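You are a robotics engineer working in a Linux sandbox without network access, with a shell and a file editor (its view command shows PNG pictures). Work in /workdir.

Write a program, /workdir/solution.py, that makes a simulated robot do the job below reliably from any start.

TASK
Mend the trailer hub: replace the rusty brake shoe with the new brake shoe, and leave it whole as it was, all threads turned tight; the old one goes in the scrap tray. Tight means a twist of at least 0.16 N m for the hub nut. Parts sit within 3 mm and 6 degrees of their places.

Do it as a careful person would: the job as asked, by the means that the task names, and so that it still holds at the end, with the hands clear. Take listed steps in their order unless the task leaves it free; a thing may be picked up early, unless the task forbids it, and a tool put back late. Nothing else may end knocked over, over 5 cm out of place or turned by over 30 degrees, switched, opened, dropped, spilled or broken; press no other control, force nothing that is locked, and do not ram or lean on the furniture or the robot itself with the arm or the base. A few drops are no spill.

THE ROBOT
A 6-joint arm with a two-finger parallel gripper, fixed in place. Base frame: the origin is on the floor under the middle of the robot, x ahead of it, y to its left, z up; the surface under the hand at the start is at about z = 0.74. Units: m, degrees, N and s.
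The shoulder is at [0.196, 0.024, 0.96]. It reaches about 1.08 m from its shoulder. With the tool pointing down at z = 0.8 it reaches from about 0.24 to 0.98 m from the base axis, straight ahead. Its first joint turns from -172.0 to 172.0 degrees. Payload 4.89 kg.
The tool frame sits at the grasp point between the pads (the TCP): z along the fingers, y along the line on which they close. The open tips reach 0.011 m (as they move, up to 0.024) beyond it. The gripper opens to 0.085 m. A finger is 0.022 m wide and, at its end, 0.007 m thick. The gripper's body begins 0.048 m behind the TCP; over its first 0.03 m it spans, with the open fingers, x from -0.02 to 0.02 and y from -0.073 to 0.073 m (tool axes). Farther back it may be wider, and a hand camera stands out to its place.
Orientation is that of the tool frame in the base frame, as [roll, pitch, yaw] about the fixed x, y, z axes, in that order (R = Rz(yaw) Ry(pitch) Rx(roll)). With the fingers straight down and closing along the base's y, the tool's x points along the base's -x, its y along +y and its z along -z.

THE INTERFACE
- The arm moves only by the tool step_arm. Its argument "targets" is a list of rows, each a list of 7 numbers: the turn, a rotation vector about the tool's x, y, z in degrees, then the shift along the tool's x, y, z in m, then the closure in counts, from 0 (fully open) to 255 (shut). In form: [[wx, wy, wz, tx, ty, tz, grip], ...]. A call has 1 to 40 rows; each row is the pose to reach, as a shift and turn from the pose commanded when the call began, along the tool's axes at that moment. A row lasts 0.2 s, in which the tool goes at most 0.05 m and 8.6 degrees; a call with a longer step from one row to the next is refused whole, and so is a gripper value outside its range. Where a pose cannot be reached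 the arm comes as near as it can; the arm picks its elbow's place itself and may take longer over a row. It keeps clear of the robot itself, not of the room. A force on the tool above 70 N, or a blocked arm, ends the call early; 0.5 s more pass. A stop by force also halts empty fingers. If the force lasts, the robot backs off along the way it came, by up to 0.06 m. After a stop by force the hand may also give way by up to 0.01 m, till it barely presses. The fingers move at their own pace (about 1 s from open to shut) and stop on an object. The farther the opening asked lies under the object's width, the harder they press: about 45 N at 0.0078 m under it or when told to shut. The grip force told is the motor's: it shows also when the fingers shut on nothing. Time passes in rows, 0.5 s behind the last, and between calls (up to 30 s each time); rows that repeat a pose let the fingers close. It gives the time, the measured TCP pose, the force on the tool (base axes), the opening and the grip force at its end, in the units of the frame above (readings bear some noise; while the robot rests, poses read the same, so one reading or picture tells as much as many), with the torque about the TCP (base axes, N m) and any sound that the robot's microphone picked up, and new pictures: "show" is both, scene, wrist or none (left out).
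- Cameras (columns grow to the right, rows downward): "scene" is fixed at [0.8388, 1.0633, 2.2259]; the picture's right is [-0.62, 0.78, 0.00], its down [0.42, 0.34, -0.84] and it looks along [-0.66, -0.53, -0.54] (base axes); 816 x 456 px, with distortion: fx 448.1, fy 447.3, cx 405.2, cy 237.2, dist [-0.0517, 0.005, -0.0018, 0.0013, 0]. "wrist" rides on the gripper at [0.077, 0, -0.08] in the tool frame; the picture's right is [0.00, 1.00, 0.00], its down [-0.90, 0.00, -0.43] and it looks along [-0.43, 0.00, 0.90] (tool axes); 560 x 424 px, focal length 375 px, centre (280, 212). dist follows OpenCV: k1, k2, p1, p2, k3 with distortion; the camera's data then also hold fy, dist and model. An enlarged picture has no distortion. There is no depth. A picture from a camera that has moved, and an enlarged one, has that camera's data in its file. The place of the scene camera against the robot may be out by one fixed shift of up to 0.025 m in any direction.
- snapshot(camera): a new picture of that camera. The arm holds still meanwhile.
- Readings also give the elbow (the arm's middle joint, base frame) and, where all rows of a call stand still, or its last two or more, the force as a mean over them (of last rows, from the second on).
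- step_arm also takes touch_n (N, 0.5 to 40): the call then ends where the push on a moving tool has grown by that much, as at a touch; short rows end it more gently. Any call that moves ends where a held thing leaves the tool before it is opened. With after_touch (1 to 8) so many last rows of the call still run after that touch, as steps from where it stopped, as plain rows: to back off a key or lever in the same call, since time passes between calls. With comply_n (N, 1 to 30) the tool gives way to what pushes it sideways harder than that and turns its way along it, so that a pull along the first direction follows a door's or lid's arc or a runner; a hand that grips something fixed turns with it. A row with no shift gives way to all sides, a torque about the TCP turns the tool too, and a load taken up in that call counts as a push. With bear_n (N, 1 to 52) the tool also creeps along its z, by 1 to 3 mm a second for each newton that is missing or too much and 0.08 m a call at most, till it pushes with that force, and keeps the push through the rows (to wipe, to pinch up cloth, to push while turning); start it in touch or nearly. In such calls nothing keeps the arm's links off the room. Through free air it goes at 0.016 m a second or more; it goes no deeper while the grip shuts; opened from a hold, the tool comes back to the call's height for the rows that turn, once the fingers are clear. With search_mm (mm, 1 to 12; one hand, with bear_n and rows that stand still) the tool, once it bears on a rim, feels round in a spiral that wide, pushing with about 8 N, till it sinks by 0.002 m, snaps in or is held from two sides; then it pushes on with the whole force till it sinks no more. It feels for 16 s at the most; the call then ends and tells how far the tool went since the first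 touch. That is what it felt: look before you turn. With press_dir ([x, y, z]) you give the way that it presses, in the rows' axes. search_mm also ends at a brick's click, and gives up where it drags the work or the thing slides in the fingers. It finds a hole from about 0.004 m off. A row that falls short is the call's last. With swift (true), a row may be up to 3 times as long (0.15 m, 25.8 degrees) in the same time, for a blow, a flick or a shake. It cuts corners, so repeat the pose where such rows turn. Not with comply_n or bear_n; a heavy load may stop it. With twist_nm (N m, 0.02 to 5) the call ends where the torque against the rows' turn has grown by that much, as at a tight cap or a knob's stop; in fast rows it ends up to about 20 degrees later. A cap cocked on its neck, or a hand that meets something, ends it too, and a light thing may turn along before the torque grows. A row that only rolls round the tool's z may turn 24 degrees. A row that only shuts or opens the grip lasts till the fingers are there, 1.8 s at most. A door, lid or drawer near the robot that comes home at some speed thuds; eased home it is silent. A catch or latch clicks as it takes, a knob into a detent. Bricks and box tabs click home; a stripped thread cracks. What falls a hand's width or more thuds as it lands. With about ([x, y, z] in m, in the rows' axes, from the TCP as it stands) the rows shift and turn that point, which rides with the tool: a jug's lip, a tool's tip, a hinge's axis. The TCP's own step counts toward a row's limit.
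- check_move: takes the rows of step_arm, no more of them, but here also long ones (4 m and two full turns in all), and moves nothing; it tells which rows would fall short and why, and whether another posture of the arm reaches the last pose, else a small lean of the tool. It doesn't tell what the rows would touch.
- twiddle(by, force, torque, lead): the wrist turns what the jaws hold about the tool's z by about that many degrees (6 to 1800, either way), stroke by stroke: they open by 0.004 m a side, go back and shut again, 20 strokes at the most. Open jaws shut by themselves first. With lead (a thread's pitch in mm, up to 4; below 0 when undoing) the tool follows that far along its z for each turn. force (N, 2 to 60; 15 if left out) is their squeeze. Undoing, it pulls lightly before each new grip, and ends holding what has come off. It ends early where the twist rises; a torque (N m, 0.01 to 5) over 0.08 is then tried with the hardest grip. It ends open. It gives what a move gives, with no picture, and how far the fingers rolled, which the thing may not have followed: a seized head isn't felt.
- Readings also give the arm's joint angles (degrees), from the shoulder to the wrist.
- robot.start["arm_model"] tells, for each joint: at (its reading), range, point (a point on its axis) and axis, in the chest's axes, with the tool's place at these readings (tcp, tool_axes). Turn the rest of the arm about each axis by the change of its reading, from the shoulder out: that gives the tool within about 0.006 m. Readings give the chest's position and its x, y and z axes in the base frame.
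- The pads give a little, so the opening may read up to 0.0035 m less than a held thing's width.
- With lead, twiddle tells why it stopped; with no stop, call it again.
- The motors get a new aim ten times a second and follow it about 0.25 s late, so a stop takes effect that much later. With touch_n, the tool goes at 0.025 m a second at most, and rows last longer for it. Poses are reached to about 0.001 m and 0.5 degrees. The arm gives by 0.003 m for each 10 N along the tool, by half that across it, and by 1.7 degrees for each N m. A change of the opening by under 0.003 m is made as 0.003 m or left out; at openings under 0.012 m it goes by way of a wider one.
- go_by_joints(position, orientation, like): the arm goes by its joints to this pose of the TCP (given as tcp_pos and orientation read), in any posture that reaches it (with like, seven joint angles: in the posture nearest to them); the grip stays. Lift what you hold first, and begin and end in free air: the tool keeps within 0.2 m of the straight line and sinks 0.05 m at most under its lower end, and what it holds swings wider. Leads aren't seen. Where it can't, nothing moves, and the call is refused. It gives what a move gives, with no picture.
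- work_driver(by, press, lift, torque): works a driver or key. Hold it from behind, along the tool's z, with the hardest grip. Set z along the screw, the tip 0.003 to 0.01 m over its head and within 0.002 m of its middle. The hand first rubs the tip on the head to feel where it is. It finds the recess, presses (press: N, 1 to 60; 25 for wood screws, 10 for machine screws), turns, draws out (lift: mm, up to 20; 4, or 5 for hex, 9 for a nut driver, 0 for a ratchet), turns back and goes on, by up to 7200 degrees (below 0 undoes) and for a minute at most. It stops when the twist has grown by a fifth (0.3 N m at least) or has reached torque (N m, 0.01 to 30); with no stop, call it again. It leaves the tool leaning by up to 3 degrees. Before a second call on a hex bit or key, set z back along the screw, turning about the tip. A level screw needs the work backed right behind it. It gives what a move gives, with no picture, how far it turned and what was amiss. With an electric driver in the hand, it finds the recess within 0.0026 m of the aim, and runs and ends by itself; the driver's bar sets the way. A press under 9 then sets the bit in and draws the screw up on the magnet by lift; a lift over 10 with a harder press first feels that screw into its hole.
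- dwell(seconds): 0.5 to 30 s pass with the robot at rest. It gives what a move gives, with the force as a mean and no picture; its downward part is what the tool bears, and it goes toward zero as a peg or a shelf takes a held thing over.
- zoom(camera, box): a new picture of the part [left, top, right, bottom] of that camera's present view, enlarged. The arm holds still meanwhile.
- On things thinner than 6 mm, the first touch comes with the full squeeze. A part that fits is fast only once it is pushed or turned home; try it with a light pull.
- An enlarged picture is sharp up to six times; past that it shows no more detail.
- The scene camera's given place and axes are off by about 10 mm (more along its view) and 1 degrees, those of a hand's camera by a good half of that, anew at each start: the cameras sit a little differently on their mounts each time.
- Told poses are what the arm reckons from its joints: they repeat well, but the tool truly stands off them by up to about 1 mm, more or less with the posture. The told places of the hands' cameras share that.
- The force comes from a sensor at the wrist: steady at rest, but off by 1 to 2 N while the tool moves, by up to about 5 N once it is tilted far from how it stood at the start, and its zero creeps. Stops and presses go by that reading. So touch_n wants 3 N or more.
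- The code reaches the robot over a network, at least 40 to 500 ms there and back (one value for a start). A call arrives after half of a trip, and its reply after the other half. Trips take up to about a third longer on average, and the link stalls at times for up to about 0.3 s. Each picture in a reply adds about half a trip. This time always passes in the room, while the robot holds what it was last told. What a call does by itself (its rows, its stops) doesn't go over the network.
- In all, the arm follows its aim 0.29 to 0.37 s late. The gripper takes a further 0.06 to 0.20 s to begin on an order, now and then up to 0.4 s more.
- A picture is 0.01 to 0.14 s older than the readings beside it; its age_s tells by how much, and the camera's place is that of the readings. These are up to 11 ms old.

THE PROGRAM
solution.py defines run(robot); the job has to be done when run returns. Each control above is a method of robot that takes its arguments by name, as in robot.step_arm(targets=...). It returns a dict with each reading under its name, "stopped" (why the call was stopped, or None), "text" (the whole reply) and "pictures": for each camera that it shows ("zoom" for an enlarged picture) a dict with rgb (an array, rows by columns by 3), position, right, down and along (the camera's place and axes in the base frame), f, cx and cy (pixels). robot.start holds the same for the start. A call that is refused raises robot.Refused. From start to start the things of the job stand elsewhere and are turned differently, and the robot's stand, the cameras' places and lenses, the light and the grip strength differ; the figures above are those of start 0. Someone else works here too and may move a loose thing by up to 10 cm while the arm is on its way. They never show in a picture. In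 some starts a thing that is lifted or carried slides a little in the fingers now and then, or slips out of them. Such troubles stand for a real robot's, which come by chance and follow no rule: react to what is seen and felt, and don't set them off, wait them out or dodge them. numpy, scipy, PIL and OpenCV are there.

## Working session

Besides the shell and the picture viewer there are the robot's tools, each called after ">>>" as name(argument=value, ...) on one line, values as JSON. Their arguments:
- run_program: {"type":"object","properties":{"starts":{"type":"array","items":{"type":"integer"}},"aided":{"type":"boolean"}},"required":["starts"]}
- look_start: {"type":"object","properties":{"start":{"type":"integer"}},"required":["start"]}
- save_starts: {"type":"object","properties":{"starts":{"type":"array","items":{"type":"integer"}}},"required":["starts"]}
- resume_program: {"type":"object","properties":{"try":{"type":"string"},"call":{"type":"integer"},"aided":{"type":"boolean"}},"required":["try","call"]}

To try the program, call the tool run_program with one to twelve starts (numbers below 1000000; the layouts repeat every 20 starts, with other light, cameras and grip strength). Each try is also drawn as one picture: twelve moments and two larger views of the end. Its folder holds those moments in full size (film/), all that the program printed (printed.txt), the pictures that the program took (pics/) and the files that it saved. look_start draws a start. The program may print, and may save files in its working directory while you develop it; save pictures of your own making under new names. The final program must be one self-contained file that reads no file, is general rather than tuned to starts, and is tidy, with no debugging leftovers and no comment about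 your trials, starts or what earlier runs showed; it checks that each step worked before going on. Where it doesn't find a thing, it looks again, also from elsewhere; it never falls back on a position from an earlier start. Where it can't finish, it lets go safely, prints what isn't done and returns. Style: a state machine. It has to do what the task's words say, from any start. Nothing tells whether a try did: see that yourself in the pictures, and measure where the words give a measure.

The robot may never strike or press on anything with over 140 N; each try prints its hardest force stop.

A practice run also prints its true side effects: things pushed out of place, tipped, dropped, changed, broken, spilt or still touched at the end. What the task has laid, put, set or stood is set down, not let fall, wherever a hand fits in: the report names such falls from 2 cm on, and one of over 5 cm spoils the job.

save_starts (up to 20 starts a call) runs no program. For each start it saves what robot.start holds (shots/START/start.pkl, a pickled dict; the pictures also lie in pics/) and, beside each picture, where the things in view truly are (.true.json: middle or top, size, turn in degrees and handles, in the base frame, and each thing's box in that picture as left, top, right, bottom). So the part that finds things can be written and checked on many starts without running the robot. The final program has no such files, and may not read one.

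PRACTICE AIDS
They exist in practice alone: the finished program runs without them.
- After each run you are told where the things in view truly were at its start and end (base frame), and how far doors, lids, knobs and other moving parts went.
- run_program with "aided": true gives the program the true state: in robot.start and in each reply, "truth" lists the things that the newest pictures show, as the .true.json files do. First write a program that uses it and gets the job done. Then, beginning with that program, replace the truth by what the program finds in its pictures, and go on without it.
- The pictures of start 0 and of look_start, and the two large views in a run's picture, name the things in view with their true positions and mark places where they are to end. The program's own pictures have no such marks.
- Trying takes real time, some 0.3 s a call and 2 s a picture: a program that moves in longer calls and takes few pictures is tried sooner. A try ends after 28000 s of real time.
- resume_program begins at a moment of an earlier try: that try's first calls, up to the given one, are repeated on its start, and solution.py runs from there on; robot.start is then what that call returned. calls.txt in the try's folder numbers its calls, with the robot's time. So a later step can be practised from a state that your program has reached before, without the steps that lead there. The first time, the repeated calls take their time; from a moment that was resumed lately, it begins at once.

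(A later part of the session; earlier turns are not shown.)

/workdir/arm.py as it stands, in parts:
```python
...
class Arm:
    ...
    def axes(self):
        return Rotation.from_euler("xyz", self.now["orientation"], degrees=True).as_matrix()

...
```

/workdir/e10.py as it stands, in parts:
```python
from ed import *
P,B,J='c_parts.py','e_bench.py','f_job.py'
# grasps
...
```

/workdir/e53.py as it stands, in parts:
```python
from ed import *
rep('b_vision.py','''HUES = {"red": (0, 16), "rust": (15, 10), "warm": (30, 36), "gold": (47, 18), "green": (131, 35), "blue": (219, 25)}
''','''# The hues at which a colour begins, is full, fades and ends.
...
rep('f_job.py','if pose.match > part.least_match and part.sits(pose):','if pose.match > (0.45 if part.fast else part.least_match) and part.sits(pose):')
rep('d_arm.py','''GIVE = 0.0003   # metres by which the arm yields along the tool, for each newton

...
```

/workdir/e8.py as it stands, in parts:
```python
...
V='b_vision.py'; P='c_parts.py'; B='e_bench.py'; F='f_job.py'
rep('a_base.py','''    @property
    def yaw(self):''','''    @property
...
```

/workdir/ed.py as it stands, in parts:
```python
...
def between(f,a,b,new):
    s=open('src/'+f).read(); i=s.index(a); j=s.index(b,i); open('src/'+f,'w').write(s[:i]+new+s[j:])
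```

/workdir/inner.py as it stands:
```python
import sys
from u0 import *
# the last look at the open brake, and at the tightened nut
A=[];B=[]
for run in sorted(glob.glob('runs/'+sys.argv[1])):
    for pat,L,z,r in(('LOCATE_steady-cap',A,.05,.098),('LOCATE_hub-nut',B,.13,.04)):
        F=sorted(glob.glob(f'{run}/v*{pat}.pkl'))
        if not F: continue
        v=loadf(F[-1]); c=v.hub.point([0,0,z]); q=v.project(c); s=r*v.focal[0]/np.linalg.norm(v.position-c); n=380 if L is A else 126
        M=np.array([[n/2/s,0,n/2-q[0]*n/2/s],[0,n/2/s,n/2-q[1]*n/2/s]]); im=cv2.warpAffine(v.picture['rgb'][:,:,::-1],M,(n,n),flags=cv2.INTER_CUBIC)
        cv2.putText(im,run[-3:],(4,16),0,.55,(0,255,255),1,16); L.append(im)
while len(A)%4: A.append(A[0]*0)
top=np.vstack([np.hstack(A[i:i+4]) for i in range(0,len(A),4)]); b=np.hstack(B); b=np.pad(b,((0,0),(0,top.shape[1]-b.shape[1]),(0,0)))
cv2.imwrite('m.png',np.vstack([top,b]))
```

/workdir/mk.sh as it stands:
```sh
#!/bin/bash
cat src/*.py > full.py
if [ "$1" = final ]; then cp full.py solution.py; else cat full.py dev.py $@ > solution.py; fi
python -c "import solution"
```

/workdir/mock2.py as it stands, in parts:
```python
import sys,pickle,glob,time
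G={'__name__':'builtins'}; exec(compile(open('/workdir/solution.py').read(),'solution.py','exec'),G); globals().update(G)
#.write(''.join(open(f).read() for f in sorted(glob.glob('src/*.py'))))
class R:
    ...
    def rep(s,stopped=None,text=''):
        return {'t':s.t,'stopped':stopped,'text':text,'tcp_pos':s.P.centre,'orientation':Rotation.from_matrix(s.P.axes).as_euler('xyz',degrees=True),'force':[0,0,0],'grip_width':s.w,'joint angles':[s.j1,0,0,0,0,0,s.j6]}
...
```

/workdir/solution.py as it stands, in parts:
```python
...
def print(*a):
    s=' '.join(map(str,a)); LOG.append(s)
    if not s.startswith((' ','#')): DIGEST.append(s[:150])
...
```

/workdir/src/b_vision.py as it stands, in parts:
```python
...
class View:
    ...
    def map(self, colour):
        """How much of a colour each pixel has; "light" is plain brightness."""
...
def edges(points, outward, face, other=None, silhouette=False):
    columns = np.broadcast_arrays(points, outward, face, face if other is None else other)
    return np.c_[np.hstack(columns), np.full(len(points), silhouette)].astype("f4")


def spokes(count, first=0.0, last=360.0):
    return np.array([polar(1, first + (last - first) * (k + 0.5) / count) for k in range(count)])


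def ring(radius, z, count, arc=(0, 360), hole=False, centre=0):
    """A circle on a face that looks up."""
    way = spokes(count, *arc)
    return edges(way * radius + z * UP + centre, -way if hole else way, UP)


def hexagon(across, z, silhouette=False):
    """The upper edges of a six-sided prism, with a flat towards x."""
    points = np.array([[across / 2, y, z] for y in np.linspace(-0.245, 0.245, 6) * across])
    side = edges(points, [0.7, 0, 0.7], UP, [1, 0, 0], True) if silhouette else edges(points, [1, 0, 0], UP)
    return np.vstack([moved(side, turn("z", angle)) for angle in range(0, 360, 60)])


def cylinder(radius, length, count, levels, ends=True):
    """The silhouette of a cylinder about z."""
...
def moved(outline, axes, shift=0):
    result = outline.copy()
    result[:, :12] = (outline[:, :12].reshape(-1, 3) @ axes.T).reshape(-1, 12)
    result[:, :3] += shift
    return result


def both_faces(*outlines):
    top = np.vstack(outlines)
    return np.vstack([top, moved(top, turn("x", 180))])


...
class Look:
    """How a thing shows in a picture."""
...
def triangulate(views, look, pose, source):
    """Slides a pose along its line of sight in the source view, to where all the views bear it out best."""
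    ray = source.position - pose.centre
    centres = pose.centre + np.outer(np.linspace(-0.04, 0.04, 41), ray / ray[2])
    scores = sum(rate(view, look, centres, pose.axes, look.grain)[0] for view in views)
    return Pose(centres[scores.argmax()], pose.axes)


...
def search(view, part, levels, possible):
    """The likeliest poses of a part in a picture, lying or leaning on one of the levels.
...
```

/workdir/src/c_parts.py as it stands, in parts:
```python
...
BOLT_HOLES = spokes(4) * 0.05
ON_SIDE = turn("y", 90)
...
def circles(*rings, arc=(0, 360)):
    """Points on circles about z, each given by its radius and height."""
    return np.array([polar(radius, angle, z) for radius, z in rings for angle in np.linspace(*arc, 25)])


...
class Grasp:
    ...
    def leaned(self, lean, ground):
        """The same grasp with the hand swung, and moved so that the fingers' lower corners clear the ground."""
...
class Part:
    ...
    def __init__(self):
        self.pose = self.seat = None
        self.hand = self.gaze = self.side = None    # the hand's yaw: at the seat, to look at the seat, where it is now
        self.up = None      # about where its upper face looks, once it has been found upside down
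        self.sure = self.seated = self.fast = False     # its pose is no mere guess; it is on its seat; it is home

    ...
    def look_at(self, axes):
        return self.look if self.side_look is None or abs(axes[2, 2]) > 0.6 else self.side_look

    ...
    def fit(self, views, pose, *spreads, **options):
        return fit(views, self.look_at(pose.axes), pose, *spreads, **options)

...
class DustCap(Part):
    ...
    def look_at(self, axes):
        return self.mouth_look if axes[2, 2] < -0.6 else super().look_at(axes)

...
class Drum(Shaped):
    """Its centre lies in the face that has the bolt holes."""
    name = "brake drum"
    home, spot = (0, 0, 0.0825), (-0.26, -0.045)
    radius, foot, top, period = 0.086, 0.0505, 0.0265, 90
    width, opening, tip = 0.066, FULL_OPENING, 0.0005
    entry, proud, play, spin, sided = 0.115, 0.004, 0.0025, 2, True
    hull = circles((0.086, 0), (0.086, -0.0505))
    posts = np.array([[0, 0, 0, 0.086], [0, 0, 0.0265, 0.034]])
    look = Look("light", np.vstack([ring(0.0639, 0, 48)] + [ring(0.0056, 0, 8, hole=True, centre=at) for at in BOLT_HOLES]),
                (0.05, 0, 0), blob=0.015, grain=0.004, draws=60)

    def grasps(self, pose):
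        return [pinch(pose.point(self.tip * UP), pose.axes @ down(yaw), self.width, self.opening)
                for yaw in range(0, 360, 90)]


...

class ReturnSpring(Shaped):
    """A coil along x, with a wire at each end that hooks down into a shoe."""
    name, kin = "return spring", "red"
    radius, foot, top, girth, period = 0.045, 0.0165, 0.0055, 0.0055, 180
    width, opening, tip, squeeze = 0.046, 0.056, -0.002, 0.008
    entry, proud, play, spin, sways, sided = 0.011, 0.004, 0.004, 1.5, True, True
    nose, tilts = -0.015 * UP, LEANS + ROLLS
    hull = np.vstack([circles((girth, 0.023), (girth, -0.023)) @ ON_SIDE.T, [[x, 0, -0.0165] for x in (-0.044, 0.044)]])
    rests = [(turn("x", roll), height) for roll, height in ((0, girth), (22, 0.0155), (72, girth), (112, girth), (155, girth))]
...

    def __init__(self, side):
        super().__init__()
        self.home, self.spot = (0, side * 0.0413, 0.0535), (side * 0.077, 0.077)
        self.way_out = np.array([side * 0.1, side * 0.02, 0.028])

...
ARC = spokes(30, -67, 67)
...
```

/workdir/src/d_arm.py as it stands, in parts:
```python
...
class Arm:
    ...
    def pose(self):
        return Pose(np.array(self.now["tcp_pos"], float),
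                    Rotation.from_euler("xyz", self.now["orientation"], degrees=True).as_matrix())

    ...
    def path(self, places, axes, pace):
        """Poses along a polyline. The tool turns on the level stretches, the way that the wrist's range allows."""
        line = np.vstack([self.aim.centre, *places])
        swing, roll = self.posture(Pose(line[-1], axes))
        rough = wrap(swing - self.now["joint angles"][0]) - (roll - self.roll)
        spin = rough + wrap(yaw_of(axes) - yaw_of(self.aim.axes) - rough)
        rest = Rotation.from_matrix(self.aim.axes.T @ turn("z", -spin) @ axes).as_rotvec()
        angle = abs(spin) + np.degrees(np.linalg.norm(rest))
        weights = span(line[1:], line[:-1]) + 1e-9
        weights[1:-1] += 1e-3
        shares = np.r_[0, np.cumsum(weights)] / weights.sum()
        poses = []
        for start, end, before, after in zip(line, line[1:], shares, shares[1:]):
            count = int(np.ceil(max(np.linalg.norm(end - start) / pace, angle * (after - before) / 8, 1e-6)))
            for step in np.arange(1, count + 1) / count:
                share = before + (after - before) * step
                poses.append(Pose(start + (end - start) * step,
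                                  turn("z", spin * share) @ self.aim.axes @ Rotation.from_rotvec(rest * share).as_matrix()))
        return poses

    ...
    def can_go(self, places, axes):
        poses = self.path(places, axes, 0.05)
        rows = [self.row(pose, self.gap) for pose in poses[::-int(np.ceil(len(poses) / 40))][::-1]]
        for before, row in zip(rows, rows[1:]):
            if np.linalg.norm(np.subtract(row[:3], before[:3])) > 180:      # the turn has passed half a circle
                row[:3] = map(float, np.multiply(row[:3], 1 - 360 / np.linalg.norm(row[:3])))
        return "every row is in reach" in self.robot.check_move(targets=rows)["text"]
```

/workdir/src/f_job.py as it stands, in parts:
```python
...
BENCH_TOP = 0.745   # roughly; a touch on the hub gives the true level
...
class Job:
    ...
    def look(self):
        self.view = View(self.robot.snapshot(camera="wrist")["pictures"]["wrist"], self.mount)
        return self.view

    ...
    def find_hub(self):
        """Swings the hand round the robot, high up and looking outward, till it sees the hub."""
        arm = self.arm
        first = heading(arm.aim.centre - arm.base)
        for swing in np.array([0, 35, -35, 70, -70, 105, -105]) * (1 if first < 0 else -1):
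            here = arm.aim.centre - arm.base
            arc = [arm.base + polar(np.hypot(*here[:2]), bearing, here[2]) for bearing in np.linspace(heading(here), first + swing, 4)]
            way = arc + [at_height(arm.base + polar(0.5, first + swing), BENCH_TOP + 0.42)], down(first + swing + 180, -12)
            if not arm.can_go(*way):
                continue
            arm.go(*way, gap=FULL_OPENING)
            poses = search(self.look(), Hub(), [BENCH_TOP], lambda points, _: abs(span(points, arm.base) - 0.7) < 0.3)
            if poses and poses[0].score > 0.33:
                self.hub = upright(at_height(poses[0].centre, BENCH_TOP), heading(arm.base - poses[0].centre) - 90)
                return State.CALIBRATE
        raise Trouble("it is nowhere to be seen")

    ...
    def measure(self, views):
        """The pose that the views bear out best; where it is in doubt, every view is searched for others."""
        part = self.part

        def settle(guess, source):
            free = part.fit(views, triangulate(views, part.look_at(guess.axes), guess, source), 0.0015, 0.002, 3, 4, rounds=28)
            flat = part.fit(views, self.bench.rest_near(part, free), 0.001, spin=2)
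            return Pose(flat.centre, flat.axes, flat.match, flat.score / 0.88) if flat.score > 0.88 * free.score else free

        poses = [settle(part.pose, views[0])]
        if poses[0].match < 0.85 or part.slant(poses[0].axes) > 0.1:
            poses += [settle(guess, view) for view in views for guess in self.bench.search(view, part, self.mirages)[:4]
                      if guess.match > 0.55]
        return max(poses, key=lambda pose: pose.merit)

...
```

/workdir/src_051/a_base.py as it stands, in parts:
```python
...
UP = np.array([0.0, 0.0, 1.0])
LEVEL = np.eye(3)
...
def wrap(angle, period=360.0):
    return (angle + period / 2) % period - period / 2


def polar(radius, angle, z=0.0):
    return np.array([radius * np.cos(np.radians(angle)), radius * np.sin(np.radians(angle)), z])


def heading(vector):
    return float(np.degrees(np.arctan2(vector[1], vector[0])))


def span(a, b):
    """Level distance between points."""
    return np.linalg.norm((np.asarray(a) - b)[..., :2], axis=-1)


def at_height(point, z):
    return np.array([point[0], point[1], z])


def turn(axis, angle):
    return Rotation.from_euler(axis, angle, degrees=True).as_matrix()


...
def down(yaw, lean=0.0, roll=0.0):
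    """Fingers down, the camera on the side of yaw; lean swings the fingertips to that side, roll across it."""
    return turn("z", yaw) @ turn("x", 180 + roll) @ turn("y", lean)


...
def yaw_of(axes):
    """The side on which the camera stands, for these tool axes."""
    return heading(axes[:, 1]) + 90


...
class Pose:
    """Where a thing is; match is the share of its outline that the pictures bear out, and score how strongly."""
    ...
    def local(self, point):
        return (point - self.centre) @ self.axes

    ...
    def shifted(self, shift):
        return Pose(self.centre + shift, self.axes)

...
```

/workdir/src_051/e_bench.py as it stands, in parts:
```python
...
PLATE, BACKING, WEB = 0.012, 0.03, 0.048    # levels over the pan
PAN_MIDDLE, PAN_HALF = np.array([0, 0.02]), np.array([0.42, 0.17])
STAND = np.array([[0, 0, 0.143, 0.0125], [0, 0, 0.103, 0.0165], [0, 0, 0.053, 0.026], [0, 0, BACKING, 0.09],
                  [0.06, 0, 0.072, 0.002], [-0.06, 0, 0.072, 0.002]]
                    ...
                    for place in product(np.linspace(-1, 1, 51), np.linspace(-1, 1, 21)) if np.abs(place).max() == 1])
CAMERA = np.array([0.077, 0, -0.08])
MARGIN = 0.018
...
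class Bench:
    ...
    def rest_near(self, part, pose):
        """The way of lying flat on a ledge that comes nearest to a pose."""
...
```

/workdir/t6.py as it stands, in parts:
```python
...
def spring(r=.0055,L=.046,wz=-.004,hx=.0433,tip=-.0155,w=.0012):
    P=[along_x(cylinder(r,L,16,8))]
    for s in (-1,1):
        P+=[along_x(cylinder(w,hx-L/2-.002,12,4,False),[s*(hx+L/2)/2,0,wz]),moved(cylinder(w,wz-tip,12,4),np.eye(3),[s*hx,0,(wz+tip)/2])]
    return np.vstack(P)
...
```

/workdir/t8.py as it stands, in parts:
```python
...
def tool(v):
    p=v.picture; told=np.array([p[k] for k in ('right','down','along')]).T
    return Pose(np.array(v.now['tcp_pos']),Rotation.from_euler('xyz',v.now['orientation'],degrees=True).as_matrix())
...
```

```bash
cd /workdir && ./mk.sh final && (python -m pyflakes solution.py || true); awk 'length>120' solution.py | wc -l; awk 'length>130{print FILENAME": "FNR": "length}' src/*.py; python - <<'EOF'
import re,collections
s=open('/workdir/solution.py').read()
c=collections.Counter(re.findall(r'[A-Za-z_]\w*',re.sub(r'""".*?"""|#[^\n]*','',s,flags=re.S)))
names=set(re.findall(r'(?:def|class) (\w+)',s))|set(re.findall(r'(?m)^([A-Z_]+) =',s))|set(re.findall(r'self\.(\w+)',s))
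print([n for n in names if c[n]<2])
EOF
./mk.sh; cp -r src src_055
```

```text
37
src/c_parts.py: 195: 134
src/f_job.py: 186: 135
src/f_job.py: 213: 141
src/f_job.py: 550: 133
['grip', 'tighten', 'locate', 'recover', 'approach', 'set_down', 'insert', 'find_hub', 'loosen', 'survey']
python3.13: No module named pyflakes
```

```bash
cd /workdir && awk 'length>120{print substr(FILENAME,5,1) FNR": "$0}' src/*.py
```

```text
a111:         return span(self.centre, pose.centre) < 0.008 and Rotation.from_matrix(self.axes.T @ pose.axes).magnitude() < 0.15
b180:     blobs = np.subtract(*(cv2.GaussianBlur(amount, (0, 0), k * look.blob * scale) for k in (1, 2.5)))[::stride, ::stride]
b228:         poses += [fit([view], look, Pose(anchors[k] - axes[k] @ look.anchor, axes[k]), look.grain / 2, 0.03 * part.radius, 2, 2)
c181:         edges(spokes(24) * radius - 0.0015 * UP, way * spokes(24), UP, spokes(24)) for radius, way in ((0.0311, 1), (0.0246, -1))
c186:     mouth_look = Look("light", moved(np.vstack([ring(0.032, 0.0235, 40), ring(0.0302, 0.0235, 40, hole=True)]), turn("x", 180)),
c195:         return [pinch(pose.point(-0.006 * UP), down(yaw), 2 * self.radius, 0.08, 8 * abs(polar(1, yaw + 90) @ pose.axes[:, 2]), False)
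c206:     hull, lies = circles((0.0173, 0.008), (0.0173, -0.008), arc=(30, 390))[np.arange(50) % 25 % 4 == 0], [LEVEL, ON_SIDE]
c208:     side_look = Look("brass", np.vstack([both_faces(hexagon(0.03, 0.008, True)), cylinder(0.0172, 0.016, 6, 6, False)]), draws=30)
c240:     look = Look("light", np.vstack([ring(0.0639, 0, 48)] + [ring(0.0056, 0, 8, hole=True, centre=at) for at in BOLT_HOLES]),
c261:     look = Look("green", np.vstack([cylinder(0.0079, 0.0098, 24, 2), both_faces(ring(0.0027, 0.005, 6, hole=True))]), blob=0.005)
c289:     rests = [(turn("x", roll), height) for roll, height in ((0, girth), (22, 0.0155), (72, girth), (112, girth), (155, girth))]
c292:     look = Look("red", np.vstack([moved(cylinder(0.0049, 0.043, 12, 8), ON_SIDE)] + [piece for side in (-1, 1) for piece in (
c321:         grasps = [pinch(pose.point([x, 0, 0]) - 0.003 * UP, down(pose.yaw + half), 2 * self.girth, 0.02, 2 + 50 * abs(x), False)
c334:             return [pinch(pose.point([x, 0, -0.011]) + polar(ahead, yaw, z), down(yaw), 0.0024, 0.013, 6 + 150 * z, False)
c337:         return [pinch(place, down(pose.yaw + yaw), 0.0024, 0.013, 8, False, False) for yaw in (-90, 90) if pose.tilt > 60]
c370:                                     edges(ARC * 0.078 + 0.0165 * UP, ARC, UP, -ARC)), (0.076, 0, 0.0165), blob=0.002, draws=150)
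d43:         swing = heading(tool.centre - self.base) - np.degrees(np.arcsin(min(1, self.side_step / span(tool.centre, self.base))))
d66:                                   turn("z", spin * share) @ self.aim.axes @ Rotation.from_rotvec(rest * share).as_matrix()))
d72:         return [*map(float, Rotation.from_matrix(local.axes).as_rotvec(degrees=True)), *map(float, local.centre), closure]
e12:                  + [[x, y, top, 0.03] for x in np.arange(-0.3, 0.31, 0.04) for y, top in ((-0.225, 0.12), (-0.27, 0.26))]
e206:                 inside = (abs(self.hub.local(footprint[:, :3])[:, :2] - PAN_MIDDLE) + footprint[:, 3:] < PAN_HALF - 0.015).all()
f125:             height = max(self.bench.level + (0.19 if span(last, self.hub.centre) < 0.09 else 0.135), last[2] + 0.04 + part.radius)
f160:             finds += [(pose, view, yaw) for pose in self.bench.search(view, part, self.mirages) if pose.match > 0.62][:1]
f186:             arc = [arm.base + polar(np.hypot(*here[:2]), bearing, here[2]) for bearing in np.linspace(heading(here), first + swing, 4)]
f187:             way = arc + [at_height(arm.base + polar(0.5, first + swing), BENCH_TOP + 0.42)], down(first + swing + 180, -12)
f200:         faces = search(view, drum, [BENCH_TOP + drum.home[2] - drum.foot], lambda points, _: span(points, self.hub.centre) < 0.11)
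f203:         return view, Pose(faces[0].centre, faces[0].axes @ turn("z", 90 * round(wrap(self.hub.yaw - faces[0].yaw) / 90)))
f213:         for yaw, v, height in ((90, 0, 0.28), (200, 0, 0.28), (200, 0, 0.2), (90, -0.05, 0.22), (90, 0, 0.2), (-10, 0, 0.2), (-10, 0, 0.28)):
f219:                     found = fit([view], Look("light", ring(0.0056, 0, 24, hole=True)), upright(face.point(hole)), 0.0008)
f307:         grasps += [grasp.leaned(lean, ground) for grasp in grasps for lean in (-30, -15, 20, 40) if grasp.tool.tilt > 175]
f322:         poses = (tool.shifted(-back * tool.axes[:, 2]) for back in np.clip(height, 0.005, 0.04) + np.arange(0.01, 0.1, 0.01))
f330:             free = part.fit(views, triangulate(views, part.look_at(guess.axes), guess, source), 0.0015, 0.002, 3, 4, rounds=28)
f332:             return Pose(flat.centre, flat.axes, flat.match, flat.score / 0.88) if flat.score > 0.88 * free.score else free
f344:             tools = [self.bench.over(Pose(place, down(yaw_of(tool.axes) + spin))) for spin in (0, 60, -60, 120, -120, 180)]
f454:             tools = [self.tool_for(upright(place - polar(shoe.middle[0], yaw), yaw)) for yaw in (tray.yaw, tray.yaw + 180)]
f519:         if pose.match < 0.35 or slid > (0.005 if part.sways else 0.0015) or abs(self.arm.opening - self.grasp.width) > 0.003:
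f550:                 aside = aside + 0.0007 * at_height(push, 0) / side if side > 1.2 else polar(0.001 + 0.00015 * attempt, 137 * attempt)
```

```bash
cd /workdir && cat > e56.py <<'EOF'
from ed import *
def brk(f,before,after,indent):
    rep(f,before+' '+after,before+'\n'+' '*indent+after)
rep('a_base.py','''        return span(self.centre, pose.centre) < 0.008 and Rotation.from_matrix(self.axes.T @ pose.axes).magnitude() < 0.15
''','''        angle = Rotation.from_matrix(self.axes.T @ pose.axes).magnitude()
        return span(self.centre, pose.centre) < 0.008 and angle < 0.15
''')
rep('b_vision.py','''    blobs = np.subtract(*(cv2.GaussianBlur(amount, (0, 0), k * look.blob * scale) for k in (1, 2.5)))[::stride, ::stride]
''','''    spots, surroundings = (cv2.GaussianBlur(amount, (0, 0), k * look.blob * scale) for k in (1, 2.5))
    blobs = (spots - surroundings)[::stride, ::stride]
''')
rep('b_vision.py','''axes[k]), look.grain / 2, 0.03 * part.radius, 2, 2)
                  for k in''','''axes[k]),
                      look.grain / 2, 0.03 * part.radius, 2, 2) for k in''')
C='c_parts.py'
brk(C,'way * spokes(24), UP, spokes(24))','for radius, way',8)
rep(C,'''ring(0.0302, 0.0235, 40, hole=True)]), turn("x", 180)),
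                      (0.031''','''ring(0.0302, 0.0235, 40, hole=True)]),
                                     turn("x", 180)), (0.031''')
rep(C,'''2 * self.radius, 0.08, 8 * abs(polar(1, yaw + 90) @ pose.axes[:, 2]), False)
                for yaw''','''2 * self.radius, 0.08,
                      8 * abs(polar(1, yaw + 90) @ pose.axes[:, 2]), False) for yaw''')
rep(C,'''    hull, lies = circles((0.0173, 0.008), (0.0173, -0.008), arc=(30, 390))[np.arange(50) % 25 % 4 == 0], [LEVEL, ON_SIDE]
''','''    hull = np.array([polar(0.0173, angle, z) for z in (0.008, -0.008) for angle in range(30, 391, 60)])
    lies = [LEVEL, ON_SIDE]
''')
brk(C,'both_faces(hexagon(0.03, 0.008, True)),','cylinder(0.0172',41)
rep(C,'''np.vstack([ring(0.0639, 0, 48)] + [ring(0.0056, 0, 8, hole=True, centre=at) for at in BOLT_HOLES]),''',
'''np.vstack([ring(0.0639, 0, 48)]
                                   + [ring(0.0056, 0, 8, hole=True, centre=at) for at in BOLT_HOLES]),''')
brk(C,'[cylinder(0.0079, 0.0098, 24, 2),','both_faces',36)
brk(C,'rests = [(turn("x", roll), height)','for roll',13)
between(C,'    look = Look("red", np.vstack([moved(cylinder(0.0049','    def __init__(self, side)','''    look = Look("red", np.vstack([moved(cylinder(0.0049, 0.043, 12, 8), ON_SIDE), spring_end(-1), spring_end(1)]),
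                blob=0.006, draws=60)

''')
rep(C,'class ReturnSpring(Shaped):','''def spring_end(side):
    """The wire and the hook at one end of a return spring."""
    return np.vstack([moved(cylinder(0.001, 0.018, 8, 4, ends=False), ON_SIDE, [side * 0.0325, 0, -0.0045]),
                      moved(cylinder(0.001, 0.012, 8, 4, ends=False), LEVEL, [side * 0.0433, 0, -0.0105]),
                      edges(np.array([[side * 0.0433, 0, -0.0165]] * 2), -UP, [0, 1, 0], [0, -1, 0], True)])


class ReturnSpring(Shaped):''')
rep(C,'''2 * self.girth, 0.02, 2 + 50 * abs(x), False)
                  for x''','''2 * self.girth, 0.02,
                        2 + 50 * abs(x), False) for x''')
brk(C,'polar(ahead, yaw, z), down(yaw), 0.0024, 0.013,','6 + 150',26)
rep(C,'0.0024, 0.013, 8, False, False) for yaw','0.0024, 0.013, 8, fits=False, lifts=False)\n                for yaw')
brk(C,'ARC, UP, -ARC)),','(0.076, 0, 0.0165)',16)
D='d_arm.py'
rep(D,'''        swing = heading(tool.centre - self.base) - np.degrees(np.arcsin(min(1, self.side_step / span(tool.centre, self.base))))
''','''        offset = np.degrees(np.arcsin(min(1, self.side_step / span(tool.centre, self.base))))
        swing = heading(tool.centre - self.base) - offset
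''')
between(D,'                poses.append(Pose(start + (end - start) * step,','        return poses','''                turned = turn("z", spin * share) @ self.aim.axes @ Rotation.from_rotvec(rest * share).as_matrix()
                poses.append(Pose(start + (end - start) * step, turned))
''')
rep(D,'''        return [*map(float, Rotation.from_matrix(local.axes).as_rotvec(degrees=True)), *map(float, local.centre), closure]
''','''        return Rotation.from_matrix(local.axes).as_rotvec(degrees=True).tolist() + local.centre.tolist() + [closure]
''')
E='e_bench.py'
between(E,'STAND = np.array(','CAMERA =','''AXLE = [[0, 0, 0.143, 0.0125], [0, 0, 0.103, 0.0165], [0, 0, 0.053, 0.026]]
BACKING_PLATE = [[0, 0, BACKING, 0.09], [0.06, 0, 0.072, 0.002], [-0.06, 0, 0.072, 0.002]]
BASE_PLATE = [[x, y, PLATE, 0.018] for x, y in product(np.linspace(-0.078, 0.078, 7), repeat=2)]
LEAFLET = [[x, y, top, 0.03] for x in np.arange(-0.3, 0.31, 0.04) for y, top in ((-0.225, 0.12), (-0.27, 0.26))]
PAN_RIM = [[*(PAN_MIDDLE + (PAN_HALF + 0.005) * place), 0.008, 0.012]
           for place in product(np.linspace(-1, 1, 51), np.linspace(-1, 1, 21)) if np.abs(place).max() == 1]
STAND = np.array(AXLE + BACKING_PLATE + BASE_PLATE + LEAFLET + PAN_RIM)
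''')
rep(E,'''                inside = (abs(self.hub.local(footprint[:, :3])[:, :2] - PAN_MIDDLE) + footprint[:, 3:] < PAN_HALF - 0.015).all()
''','''                extent = abs(self.hub.local(footprint[:, :3])[:, :2] - PAN_MIDDLE) + footprint[:, 3:]
                inside = (extent < PAN_HALF - 0.015).all()
''')
F='f_job.py'
rep(F,'''            height = max(self.bench.level + (0.19 if span(last, self.hub.centre) < 0.09 else 0.135), last[2] + 0.04 + part.radius)
''','''            least = 0.19 if span(last, self.hub.centre) < 0.09 else 0.135
            height = max(self.bench.level + least, last[2] + 0.04 + part.radius)
''')
rep(F,'''            finds += [(pose, view, yaw) for pose in self.bench.search(view, part, self.mirages) if pose.match > 0.62][:1]
''','''            poses = self.bench.search(view, part, self.mirages)
            finds += [(pose, view, yaw) for pose in poses if pose.match > 0.62][:1]
''')
between(F,'        for swing in np.array([0, 35','            if not arm.can_go(*way)','''        for swing in first + np.array([0, 35, -35, 70, -70, 105, -105]) * (1 if first < 0 else -1):
            here = arm.aim.centre - arm.base
            arc = [arm.base + polar(np.hypot(*here[:2]), bearing, here[2])
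                   for bearing in np.linspace(heading(here), swing, 4)]
            way = arc + [at_height(arm.base + polar(0.5, swing), BENCH_TOP + 0.42)], down(swing + 180, -12)
''')
brk(F,'[BENCH_TOP + drum.home[2] - drum.foot],','lambda',23)
rep(F,'''        return view, Pose(faces[0].centre, faces[0].axes @ turn("z", 90 * round(wrap(self.hub.yaw - faces[0].yaw) / 90)))
''','''        quarters = round(wrap(self.hub.yaw - faces[0].yaw) / 90)
        return view, Pose(faces[0].centre, faces[0].axes @ turn("z", 90 * quarters))
''')
brk(F,'(200, 0, 0.2), (90, -0.05, 0.22),','(90, 0, 0.2)',31)
rep(F,'''found = fit([view], Look("light", ring(0.0056, 0, 24, hole=True)), upright''','''found = fit([view], drum.hole_look, upright''')
rep(C,'''                (0.05, 0, 0), blob=0.015, grain=0.004, draws=60)
''','''                (0.05, 0, 0), blob=0.015, grain=0.004, draws=60)
    hole_look = Look("light", ring(0.0056, 0, 24, hole=True))
''')
brk(F,'grasps += [grasp.leaned(lean, ground)','for grasp',19)
rep(F,'''        poses = (tool.shifted(-back * tool.axes[:, 2]) for back in np.clip(height, 0.005, 0.04) + np.arange(0.01, 0.1, 0.01))
''','''        backs = np.clip(height, 0.005, 0.04) + np.arange(0.01, 0.1, 0.01)
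        poses = (tool.shifted(-back * tool.axes[:, 2]) for back in backs)
''')
between(F,'            free = part.fit(views, triangulate','        poses = [settle(part.pose','''            guess = triangulate(views, part.look_at(guess.axes), guess, source)
            free = part.fit(views, guess, 0.0015, 0.002, 3, 4, rounds=28)
            flat = part.fit(views, self.bench.rest_near(part, free), 0.001, spin=2)
            return replace(flat, score=flat.score / 0.88) if flat.score > 0.88 * free.score else free

''')
brk(F,'down(yaw_of(tool.axes) + spin)))','for spin in (0, 60',21)
brk(F,'polar(shoe.middle[0], yaw), yaw))','for yaw',21)
rep(F,'''        if pose.match < 0.35 or slid > (0.005 if part.sways else 0.0015) or abs(self.arm.opening - self.grasp.width) > 0.003:
''','''        turned = abs(self.arm.opening - self.grasp.width) > 0.003
        if pose.match < 0.35 or slid > (0.005 if part.sways else 0.0015) or turned:
''')
rep(F,'''                aside = aside + 0.0007 * at_height(push, 0) / side if side > 1.2 else polar(0.001 + 0.00015 * attempt, 137 * attempt)
''','''                if side > 1.2:
                    aside = aside + 0.0007 * at_height(push, 0) / side
                else:
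                    aside = polar(0.001 + 0.00015 * attempt, 137 * attempt)
''')
EOF
python e56.py && ./mk.sh && OMP_NUM_THREADS=1 python mock2.py; awk 'length>120{print substr(FILENAME,5,1) FNR": "$0}' src/*.py; python - <<'EOF'
import glob,numpy as np
def load(d):
    G={'__name__':'builtins'}; exec(''.join(open(f).read() for f in sorted(glob.glob(f'/workdir/{d}/*.py'))),G); return G
A,B=load('src_055'),load('src'); n=0
assert np.allclose(A['STAND'],B['STAND'])
for k,c in A.items():
    if isinstance(c,type) and issubclass(c,A['Part']):
        for a,v in vars(c).items():
            w=getattr(B[k],a)
            if type(v).__name__=='Look': assert np.allclose(v.outline,w.outline) and np.allclose(v.anchor,w.anchor) and (v.colour,v.blob,v.grain,v.draws)==(w.colour,w.blob,w.grain,w.draws),(k,a); n+=1
            elif isinstance(v,np.ndarray) or a=='lies': assert np.allclose(v,w),(k,a); n+=1
print('same',n)
EOF
```

```text
The hub has its new shoe and is whole again; the rusty shoe is in the scrap tray.
END t 738.1244313725554 calls 477
same 48
```

>>> run_program(starts=[320,321,322,324,325,326,327,329,330,331,332,333], aided=false)

```text
start 320: the program ran to its end; ended at 859 s after 514 calls; force stops 0; side effects: none; picture: runs/056_start320/film.png
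truly, at the start (base frame, m): brake shoe middle [0.447, -0.616, 0.761], turned 171.0 degrees; brake drum middle [0.27, -0.67, 0.815], turned 180.0 degrees; dust cap middle [0.27, -0.67, 0.87], turned 180.0 degrees; shoe scrap top [0.605, -0.595, 0.749], turned 180.0 degrees
truly, at the end (base frame, m): brake drum middle [0.269, -0.671, 0.815], turned 179.0 degrees; dust cap middle [0.269, -0.671, 0.87], turned 180.0 degrees; rusty brake shoe middle [0.599, -0.588, 0.765], turned 179.0 degrees; shoe scrap top [0.605, -0.595, 0.749], turned 180.0 degrees; stub axle stand middle [0.27, -0.67, 0.816], turned 180.0 degrees; brake pan middle [0.27, -0.65, 0.746], turned 180.0 degrees; brake leaflet middle [0.336, -0.993, 0.873], turned -177.0 degrees; scrap tray middle [0.605, -0.595, 0.76], turned 180.0 degrees
The hub has its new shoe and is whole again; the rusty shoe is in the scrap tray.
END t 859.4 calls 514

start 321: the program ran to its end; ended at 1156 s after 590 calls; force stops 0; side effects: none; picture: runs/056_start321/film.png
truly, at the start (base frame, m): brake shoe middle [0.726, -0.084, 0.761], turned -101.0 degrees; brake drum middle [0.665, -0.283, 0.815], turned -135.0 degrees; dust cap middle [0.665, -0.283, 0.87], turned -135.0 degrees; shoe scrap top [0.849, 0.007, 0.749], turned -135.0 degrees; stub axle stand middle [0.665, -0.283, 0.816], turned -135.0 degrees; brake pan middle [0.651, -0.268, 0.746], turned -135.0 degrees
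truly, at the end (base frame, m): brake drum middle [0.665, -0.283, 0.815], turned -135.0 degrees; dust cap middle [0.665, -0.283, 0.87], turned -135.0 degrees; rusty brake shoe middle [0.841, 0.007, 0.765], turned -134.0 degrees; shoe scrap top [0.849, 0.007, 0.749], turned -135.0 degrees; stub axle stand middle [0.665, -0.283, 0.816], turned -135.0 degrees; brake pan middle [0.651, -0.268, 0.746], turned -135.0 degrees; brake leaflet middle [0.896, -0.46, 0.873], turned -139.0 degrees; scrap tray middle [0.849, 0.007, 0.76], turned -135.0 degrees
scrap the rusty brake shoe: it has left the fingers
The hub has its new shoe and is whole again; the rusty shoe is in the scrap tray.
END t 1156.2 calls 590

start 322: the program ran to its end; ended at 880 s after 506 calls; force stops 0; side effects: none; picture: runs/056_start322/film.png
truly, at the start (base frame, m): brake shoe middle [0.792, -0.002, 0.761], turned 33.0 degrees; brake drum middle [0.735, -0.212, 0.815], turned -135.0 degrees; dust cap middle [0.735, -0.212, 0.87], turned -135.0 degrees; shoe scrap top [0.919, 0.078, 0.749], turned -135.0 degrees
truly, at the end (base frame, m): brake drum middle [0.736, -0.212, 0.815], turned -135.0 degrees; dust cap middle [0.736, -0.212, 0.87], turned -136.0 degrees; rusty brake shoe middle [0.912, 0.078, 0.765], turned -134.0 degrees; shoe scrap top [0.919, 0.078, 0.749], turned -135.0 degrees; stub axle stand middle [0.735, -0.212, 0.816], turned -135.0 degrees; brake pan middle [0.721, -0.198, 0.746], turned -135.0 degrees; brake leaflet middle [0.919, -0.428, 0.873], turned -140.0 degrees; scrap tray middle [0.919, 0.078, 0.76], turned -135.0 degrees
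The hub has its new shoe and is whole again; the rusty shoe is in the scrap tray.
END t 879.4 calls 506

start 324: the program ran to its end; ended at 870 s after 506 calls; force stops 0; side effects: none; picture: runs/056_start324/film.png
truly, at the start (base frame, m): brake shoe middle [0.758, -0.062, 0.761], turned -135.0 degrees; brake drum middle [0.7, -0.247, 0.815], turned -135.0 degrees; dust cap middle [0.7, -0.247, 0.87], turned -135.0 degrees; shoe scrap top [0.884, 0.043, 0.749], turned -135.0 degrees
truly, at the end (base frame, m): brake drum middle [0.7, -0.247, 0.815], turned -134.0 degrees; dust cap middle [0.7, -0.247, 0.87], turned -135.0 degrees; rusty brake shoe middle [0.876, 0.043, 0.765], turned -135.0 degrees; shoe scrap top [0.884, 0.043, 0.749], turned -135.0 degrees; stub axle stand middle [0.7, -0.247, 0.816], turned -135.0 degrees; brake pan middle [0.686, -0.233, 0.746], turned -135.0 degrees; brake leaflet middle [0.963, -0.405, 0.873], turned -138.0 degrees; scrap tray middle [0.884, 0.043, 0.76], turned -135.0 degrees
The hub has its new shoe and is whole again; the rusty shoe is in the scrap tray.
END t 869.7 calls 506

start 325: the program ran to its end; ended at 881 s after 513 calls; force stops 0; side effects: none; picture: runs/056_start325/film.png
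truly, at the start (base frame, m): brake shoe middle [0.714, -0.126, 0.761], turned 20.0 degrees; brake drum middle [0.594, -0.283, 0.815], turned -135.0 degrees; dust cap middle [0.594, -0.283, 0.87], turned -135.0 degrees; shoe scrap top [0.778, 0.007, 0.749], turned -135.0 degrees; stub axle stand middle [0.594, -0.283, 0.816], turned -135.0 degrees; brake pan middle [0.58, -0.268, 0.746], turned -135.0 degrees
truly, at the end (base frame, m): brake drum middle [0.595, -0.282, 0.815], turned -135.0 degrees; dust cap middle [0.595, -0.282, 0.87], turned -135.0 degrees; rusty brake shoe middle [0.77, 0.007, 0.765], turned -136.0 degrees; shoe scrap top [0.778, 0.007, 0.749], turned -135.0 degrees; stub axle stand middle [0.594, -0.283, 0.816], turned -135.0 degrees; brake pan middle [0.58, -0.269, 0.746], turned -135.0 degrees; brake leaflet middle [0.775, -0.519, 0.873], turned -128.0 degrees; scrap tray middle [0.778, 0.007, 0.76], turned -135.0 degrees
The hub has its new shoe and is whole again; the rusty shoe is in the scrap tray.
END t 880.7 calls 513

start 326: the program ran to its end; ended at 814 s after 505 calls; force stops 0; side effects: none; picture: runs/056_start326/film.png
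truly, at the start (base frame, m): brake shoe middle [0.793, -0.026, 0.761], turned -135.0 degrees; brake drum middle [0.735, -0.212, 0.815], turned -135.0 degrees; dust cap middle [0.735, -0.212, 0.87], turned -135.0 degrees; shoe scrap top [0.919, 0.078, 0.749], turned -135.0 degrees; stub axle stand middle [0.735, -0.212, 0.816], turned -135.0 degrees; brake pan middle [0.721, -0.198, 0.746], turned -135.0 degrees
truly, at the end (base frame, m): brake drum middle [0.736, -0.212, 0.815], turned -135.0 degrees; dust cap middle [0.736, -0.212, 0.87], turned -135.0 degrees; rusty brake shoe middle [0.91, 0.078, 0.765], turned -135.0 degrees; shoe scrap top [0.919, 0.078, 0.749], turned -135.0 degrees; stub axle stand middle [0.735, -0.212, 0.816], turned -135.0 degrees; brake pan middle [0.721, -0.198, 0.746], turned -135.0 degrees; brake leaflet middle [0.982, -0.399, 0.873], turned -140.0 degrees; scrap tray middle [0.919, 0.078, 0.76], turned -135.0 degrees
The hub has its new shoe and is whole again; the rusty shoe is in the scrap tray.
END t 813.5 calls 505

start 327: the program ran to its end; ended at 858 s after 524 calls; force stops 0; side effects: none; picture: runs/056_start327/film.png
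truly, at the start (base frame, m): brake shoe middle [0.782, -0.187, 0.761], turned -157.0 degrees; brake drum middle [0.665, -0.353, 0.815], turned -135.0 degrees; dust cap middle [0.665, -0.353, 0.87], turned -135.0 degrees; shoe scrap top [0.849, -0.063, 0.749], turned -135.0 degrees; stub axle stand middle [0.665, -0.353, 0.816], turned -135.0 degrees; brake pan middle [0.651, -0.339, 0.746], turned -135.0 degrees
truly, at the end (base frame, m): brake drum middle [0.665, -0.354, 0.815], turned -135.0 degrees; dust cap middle [0.665, -0.354, 0.87], turned -136.0 degrees; rusty brake shoe middle [0.84, -0.061, 0.765], turned -134.0 degrees; stub axle stand middle [0.665, -0.353, 0.816], turned -135.0 degrees; brake pan middle [0.651, -0.339, 0.746], turned -135.0 degrees; brake leaflet middle [0.921, -0.527, 0.873], turned -124.0 degrees; scrap tray middle [0.848, -0.063, 0.76], turned -135.0 degrees
fit the hub nut: it has left the fingers
The hub has its new shoe and is whole again; the rusty shoe is in the scrap tray.
END t 858.0 calls 524

start 329: the program ran to its end; ended at 894 s after 514 calls; force stops 0; side effects: none; picture: runs/056_start329/film.png
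truly, at the start (base frame, m): brake shoe middle [0.793, -0.097, 0.761], turned -135.0 degrees; brake drum middle [0.736, -0.283, 0.815], turned -135.0 degrees; dust cap middle [0.736, -0.283, 0.87], turned -135.0 degrees; shoe scrap top [0.919, 0.007, 0.749], turned -135.0 degrees
truly, at the end (base frame, m): brake drum middle [0.736, -0.282, 0.815], turned -135.0 degrees; dust cap middle [0.736, -0.282, 0.87], turned -135.0 degrees; rusty brake shoe middle [0.911, 0.007, 0.765], turned -135.0 degrees; shoe scrap top [0.919, 0.007, 0.749], turned -135.0 degrees; stub axle stand middle [0.736, -0.283, 0.816], turned -135.0 degrees; brake pan middle [0.721, -0.268, 0.746], turned -135.0 degrees; brake leaflet middle [1.039, -0.457, 0.873], turned -138.0 degrees; scrap tray middle [0.919, 0.007, 0.76], turned -135.0 degrees
The hub has its new shoe and is whole again; the rusty shoe is in the scrap tray.
END t 894.4 calls 514

start 330: the program ran to its end; ended at 1070 s after 522 calls; force stops 0; side effects: none; picture: runs/056_start330/film.png
truly, at the start (base frame, m): brake shoe middle [0.829, -0.133, 0.761], turned -135.0 degrees; brake drum middle [0.771, -0.318, 0.815], turned -135.0 degrees; dust cap middle [0.771, -0.318, 0.87], turned -135.0 degrees; shoe scrap top [0.955, -0.028, 0.749], turned -135.0 degrees
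truly, at the end (base frame, m): brake drum middle [0.771, -0.318, 0.815], turned -135.0 degrees; dust cap middle [0.771, -0.318, 0.87], turned -135.0 degrees; rusty brake shoe middle [0.945, -0.027, 0.765], turned -135.0 degrees; shoe scrap top [0.955, -0.028, 0.749], turned -135.0 degrees; stub axle stand middle [0.771, -0.318, 0.816], turned -135.0 degrees; brake pan middle [0.757, -0.304, 0.746], turned -135.0 degrees; brake leaflet middle [0.968, -0.53, 0.873], turned -137.0 degrees; scrap tray middle [0.955, -0.028, 0.76], turned -135.0 degrees
fit the brake drum: it has left the fingers
The hub has its new shoe and is whole again; the rusty shoe is in the scrap tray.
END t 1069.6 calls 522

start 331: the program ran to its end; ended at 887 s after 546 calls; force stops 0; side effects: none; picture: runs/056_start331/film.png
truly, at the start (base frame, m): brake shoe middle [0.442, -0.53, 0.761], turned 180.0 degrees; brake drum middle [0.27, -0.62, 0.815], turned 180.0 degrees; dust cap middle [0.27, -0.62, 0.87], turned 180.0 degrees; shoe scrap top [0.605, -0.545, 0.749], turned 180.0 degrees
truly, at the end (base frame, m): brake drum middle [0.27, -0.62, 0.815], turned 179.0 degrees; dust cap middle [0.27, -0.62, 0.87], turned -180.0 degrees; rusty brake shoe middle [0.599, -0.539, 0.765], turned -179.0 degrees; shoe scrap top [0.605, -0.545, 0.749], turned 180.0 degrees; stub axle stand middle [0.27, -0.62, 0.816], turned 180.0 degrees; brake pan middle [0.27, -0.6, 0.746], turned 180.0 degrees; brake leaflet middle [0.291, -0.92, 0.873], turned 178.0 degrees; scrap tray middle [0.605, -0.545, 0.76], turned 180.0 degrees
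The hub has its new shoe and is whole again; the rusty shoe is in the scrap tray.
END t 886.9 calls 546

start 332: the program ran to its end; ended at 819 s after 502 calls; force stops 0; side effects: none; picture: runs/056_start332/film.png
truly, at the start (base frame, m): brake shoe middle [0.723, -0.097, 0.761], turned -135.0 degrees; brake drum middle [0.665, -0.283, 0.815], turned -135.0 degrees; dust cap middle [0.665, -0.283, 0.87], turned -135.0 degrees; shoe scrap top [0.849, 0.007, 0.749], turned -135.0 degrees
truly, at the end (base frame, m): brake drum middle [0.665, -0.282, 0.815], turned -135.0 degrees; dust cap middle [0.665, -0.282, 0.87], turned -135.0 degrees; rusty brake shoe middle [0.84, 0.007, 0.765], turned -135.0 degrees; shoe scrap top [0.849, 0.007, 0.749], turned -135.0 degrees; stub axle stand middle [0.665, -0.283, 0.816], turned -135.0 degrees; brake pan middle [0.651, -0.268, 0.746], turned -135.0 degrees; brake leaflet middle [0.899, -0.439, 0.873], turned -139.0 degrees; scrap tray middle [0.849, 0.007, 0.76], turned -135.0 degrees
The hub has its new shoe and is whole again; the rusty shoe is in the scrap tray.
END t 818.9 calls 502

start 333: the program ran to its end; ended at 951 s after 536 calls; force stops 0; side effects: none; picture: runs/056_start333/film.png
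truly, at the start (base frame, m): brake shoe middle [0.794, -0.239, 0.761], turned -135.0 degrees; brake drum middle [0.736, -0.424, 0.815], turned -135.0 degrees; dust cap middle [0.736, -0.424, 0.87], turned -135.0 degrees; shoe scrap top [0.919, -0.134, 0.749], turned -135.0 degrees
truly, at the end (base frame, m): brake drum middle [0.736, -0.423, 0.815], turned -136.0 degrees; dust cap middle [0.736, -0.423, 0.87], turned -135.0 degrees; rusty brake shoe middle [0.911, -0.133, 0.765], turned -134.0 degrees; shoe scrap top [0.919, -0.134, 0.749], turned -135.0 degrees; stub axle stand middle [0.736, -0.424, 0.816], turned -135.0 degrees; brake pan middle [0.721, -0.41, 0.746], turned -135.0 degrees; brake leaflet middle [1.026, -0.625, 0.873], turned -134.0 degrees; scrap tray middle [0.919, -0.134, 0.76], turned -135.0 degrees
fit the hub nut: it has left the fingers
The hub has its new shoe and is whole again; the rusty shoe is in the scrap tray.
END t 951.4 calls 536
```

```bash
cd /workdir; cp -r src src_056; python lg.py '056*' | cut -c1-230
```

```text
== 056_start320 END t 859.4 calls 514
== 056_start321 END t 1156.2 calls 590
 #4 take off the hub nut 149s g2 i0 left
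 #7 take off the brake drum 41s g2 i0 left
 #14 scrap the rusty brake shoe 125s g3 i0 left; left
 #16 fit the return spring 96s g2 i1 
== 056_start322 END t 879.4 calls 506
== 056_start324 END t 869.7 calls 506
== 056_start325 END t 880.7 calls 513
== 056_start326 END t 813.5 calls 505
== 056_start327 END t 858.0 calls 524
 #25 fit the hub nut 167s g2 i1 left
== 056_start329 END t 894.4 calls 514
== 056_start330 END t 1069.6 calls 522
 #22 fit the brake drum 72s g2 i1 left
== 056_start331 END t 886.9 calls 546
== 056_start332 END t 818.9 calls 502
== 056_start333 END t 951.4 calls 536
 #15 fit the new brake shoe 48s g1 i5 
 #25 fit the hub nut 183s g2 i1 left
```

```bash
cd /workdir && python lg.py 056_start321 4 7 14 16 | cut -c1-140; python lg.py 056_start333 15 | cut -c1-140; python inner.py '056*'
```

```text
== 056_start321 END t 1156.2 calls 590
#4 take off the hub nut t=93 call=52
  LOCATE v13 .98/.64d.5t0 seated no truth
  GRIP w=.0299 yaw 90 lean 0 cost .0 fits True short 0
  SET_DOWN v14 (0 -0 178)
take off the hub nut: it has left the fingers
  LOCATE v14 1.00/.63d3.7t0 S[1.00/.74] (-0 2 136) tilt 2 no truth
  APPROACH v15 S[1.00/.74] S[1.00/.78] S[1.00/.75] (0 0 138) tilt 0 no truth
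  GRIP w=.0299 yaw -90 lean 0 cost .1 fits True short 0
  SET_DOWN v17 (-33 142 67)
  LOCATE v17 1.00/.87d.3t0 (-33 142 8) tilt 0 no truth
#7 take off the brake drum t=293 call=148
  LOCATE v22 1.00/.54d.3t0 seated no truth
  GRIP w=.066 yaw 90 lean 0 cost .0 fits True short 0
take off the brake drum: it has left the fingers
  LOCATE v23 1.00/.54d.9t0 seated no truth
  GRIP w=.066 yaw 90 lean 0 cost .0 fits True short 1
  SET_DOWN v24 (-259 -39 117)
  LOCATE v24 1.00/.52d.2t0 (-260 -40 50) tilt 0 no truth
#14 scrap the rusty brake shoe t=460 call=253
  LOCATE v37 1.00/.38d.4t0 seated no truth
  GRIP w=.0068 yaw 70 lean 0 cost .0 fits False short 1
scrap the rusty brake shoe: it has left the fingers
  LOCATE v38 S[.97/.39] (-119 20 23) tilt 41 no truth
  APPROACH v39 S[.97/.39] S[.95/.39] S[1.00/.44] (-121 17 29) tilt 4 no truth
  GRIP w=.0068 yaw 68 lean 4 cost .0 fits False short -1
  SET_DOWN v41 (-130 45 170)
scrap the rusty brake shoe: it has left the fingers
  LOCATE v41 S[.86/.25] (-109 35 36) tilt 36 no truth
  APPROACH v42 S[.86/.25] S[.92/.35] S[.73/.24] (-112 37 26) tilt 39 no truth
  GRIP w=.0073 yaw 21 lean 39 cost 1.2 fits False short -0
  SET_DOWN v44 (334 144 88)
  LOCATE v44 .91/.38d1.5t0 .92/.47d.3t0 (316 79 16) tilt 0 no truth
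#16 fit the return spring t=634 call=337
  LOCATE v50 .48/.18d2.8t0 S[.95/.49] (-77 86 5) tilt 21 no truth
  APPROACH v51 S[.95/.49] S[.97/.47] S[.95/.49] (-77 86 4) tilt 23 no truth
  GRIP w=.046 yaw 148 lean 1 cost 1.4 fits False short 0
  SET_DOWN v53 (-98 97 70)
  LOCATE v53 .88/.44d1.0t0 (-76 76 2) tilt 0 no truth
  GRIP w=.046 yaw 135 lean 0 cost .0 fits True short 0
   1x in (0.9 -0.4 -0.2) [ 0.1 -0.6  0.5]
  INSERT v56 .89/.26d.8t0 .89/.26d.8t1 (1 -43 113)
  LOCATE v57 .94/.40d1.8t0 seated no truth
== 056_start333 END t 951.4 calls 536
#15 fit the new brake shoe t=422 call=250
  LOCATE v35 .99/.66d.1t1 (159 91 17) tilt 1 no truth
  GRIP w=.0068 yaw 110 lean 0 cost .0 fits True short 0
   5x in (-0.2 -0.4 2.0) [-0.4  0.  -0.8]
  INSERT v38 .94/.50d.1t0 1.00/.74d3.3t2 (-67 -26 115)
  LOCATE v39 .84/.47d.6t0 seated no truth
```

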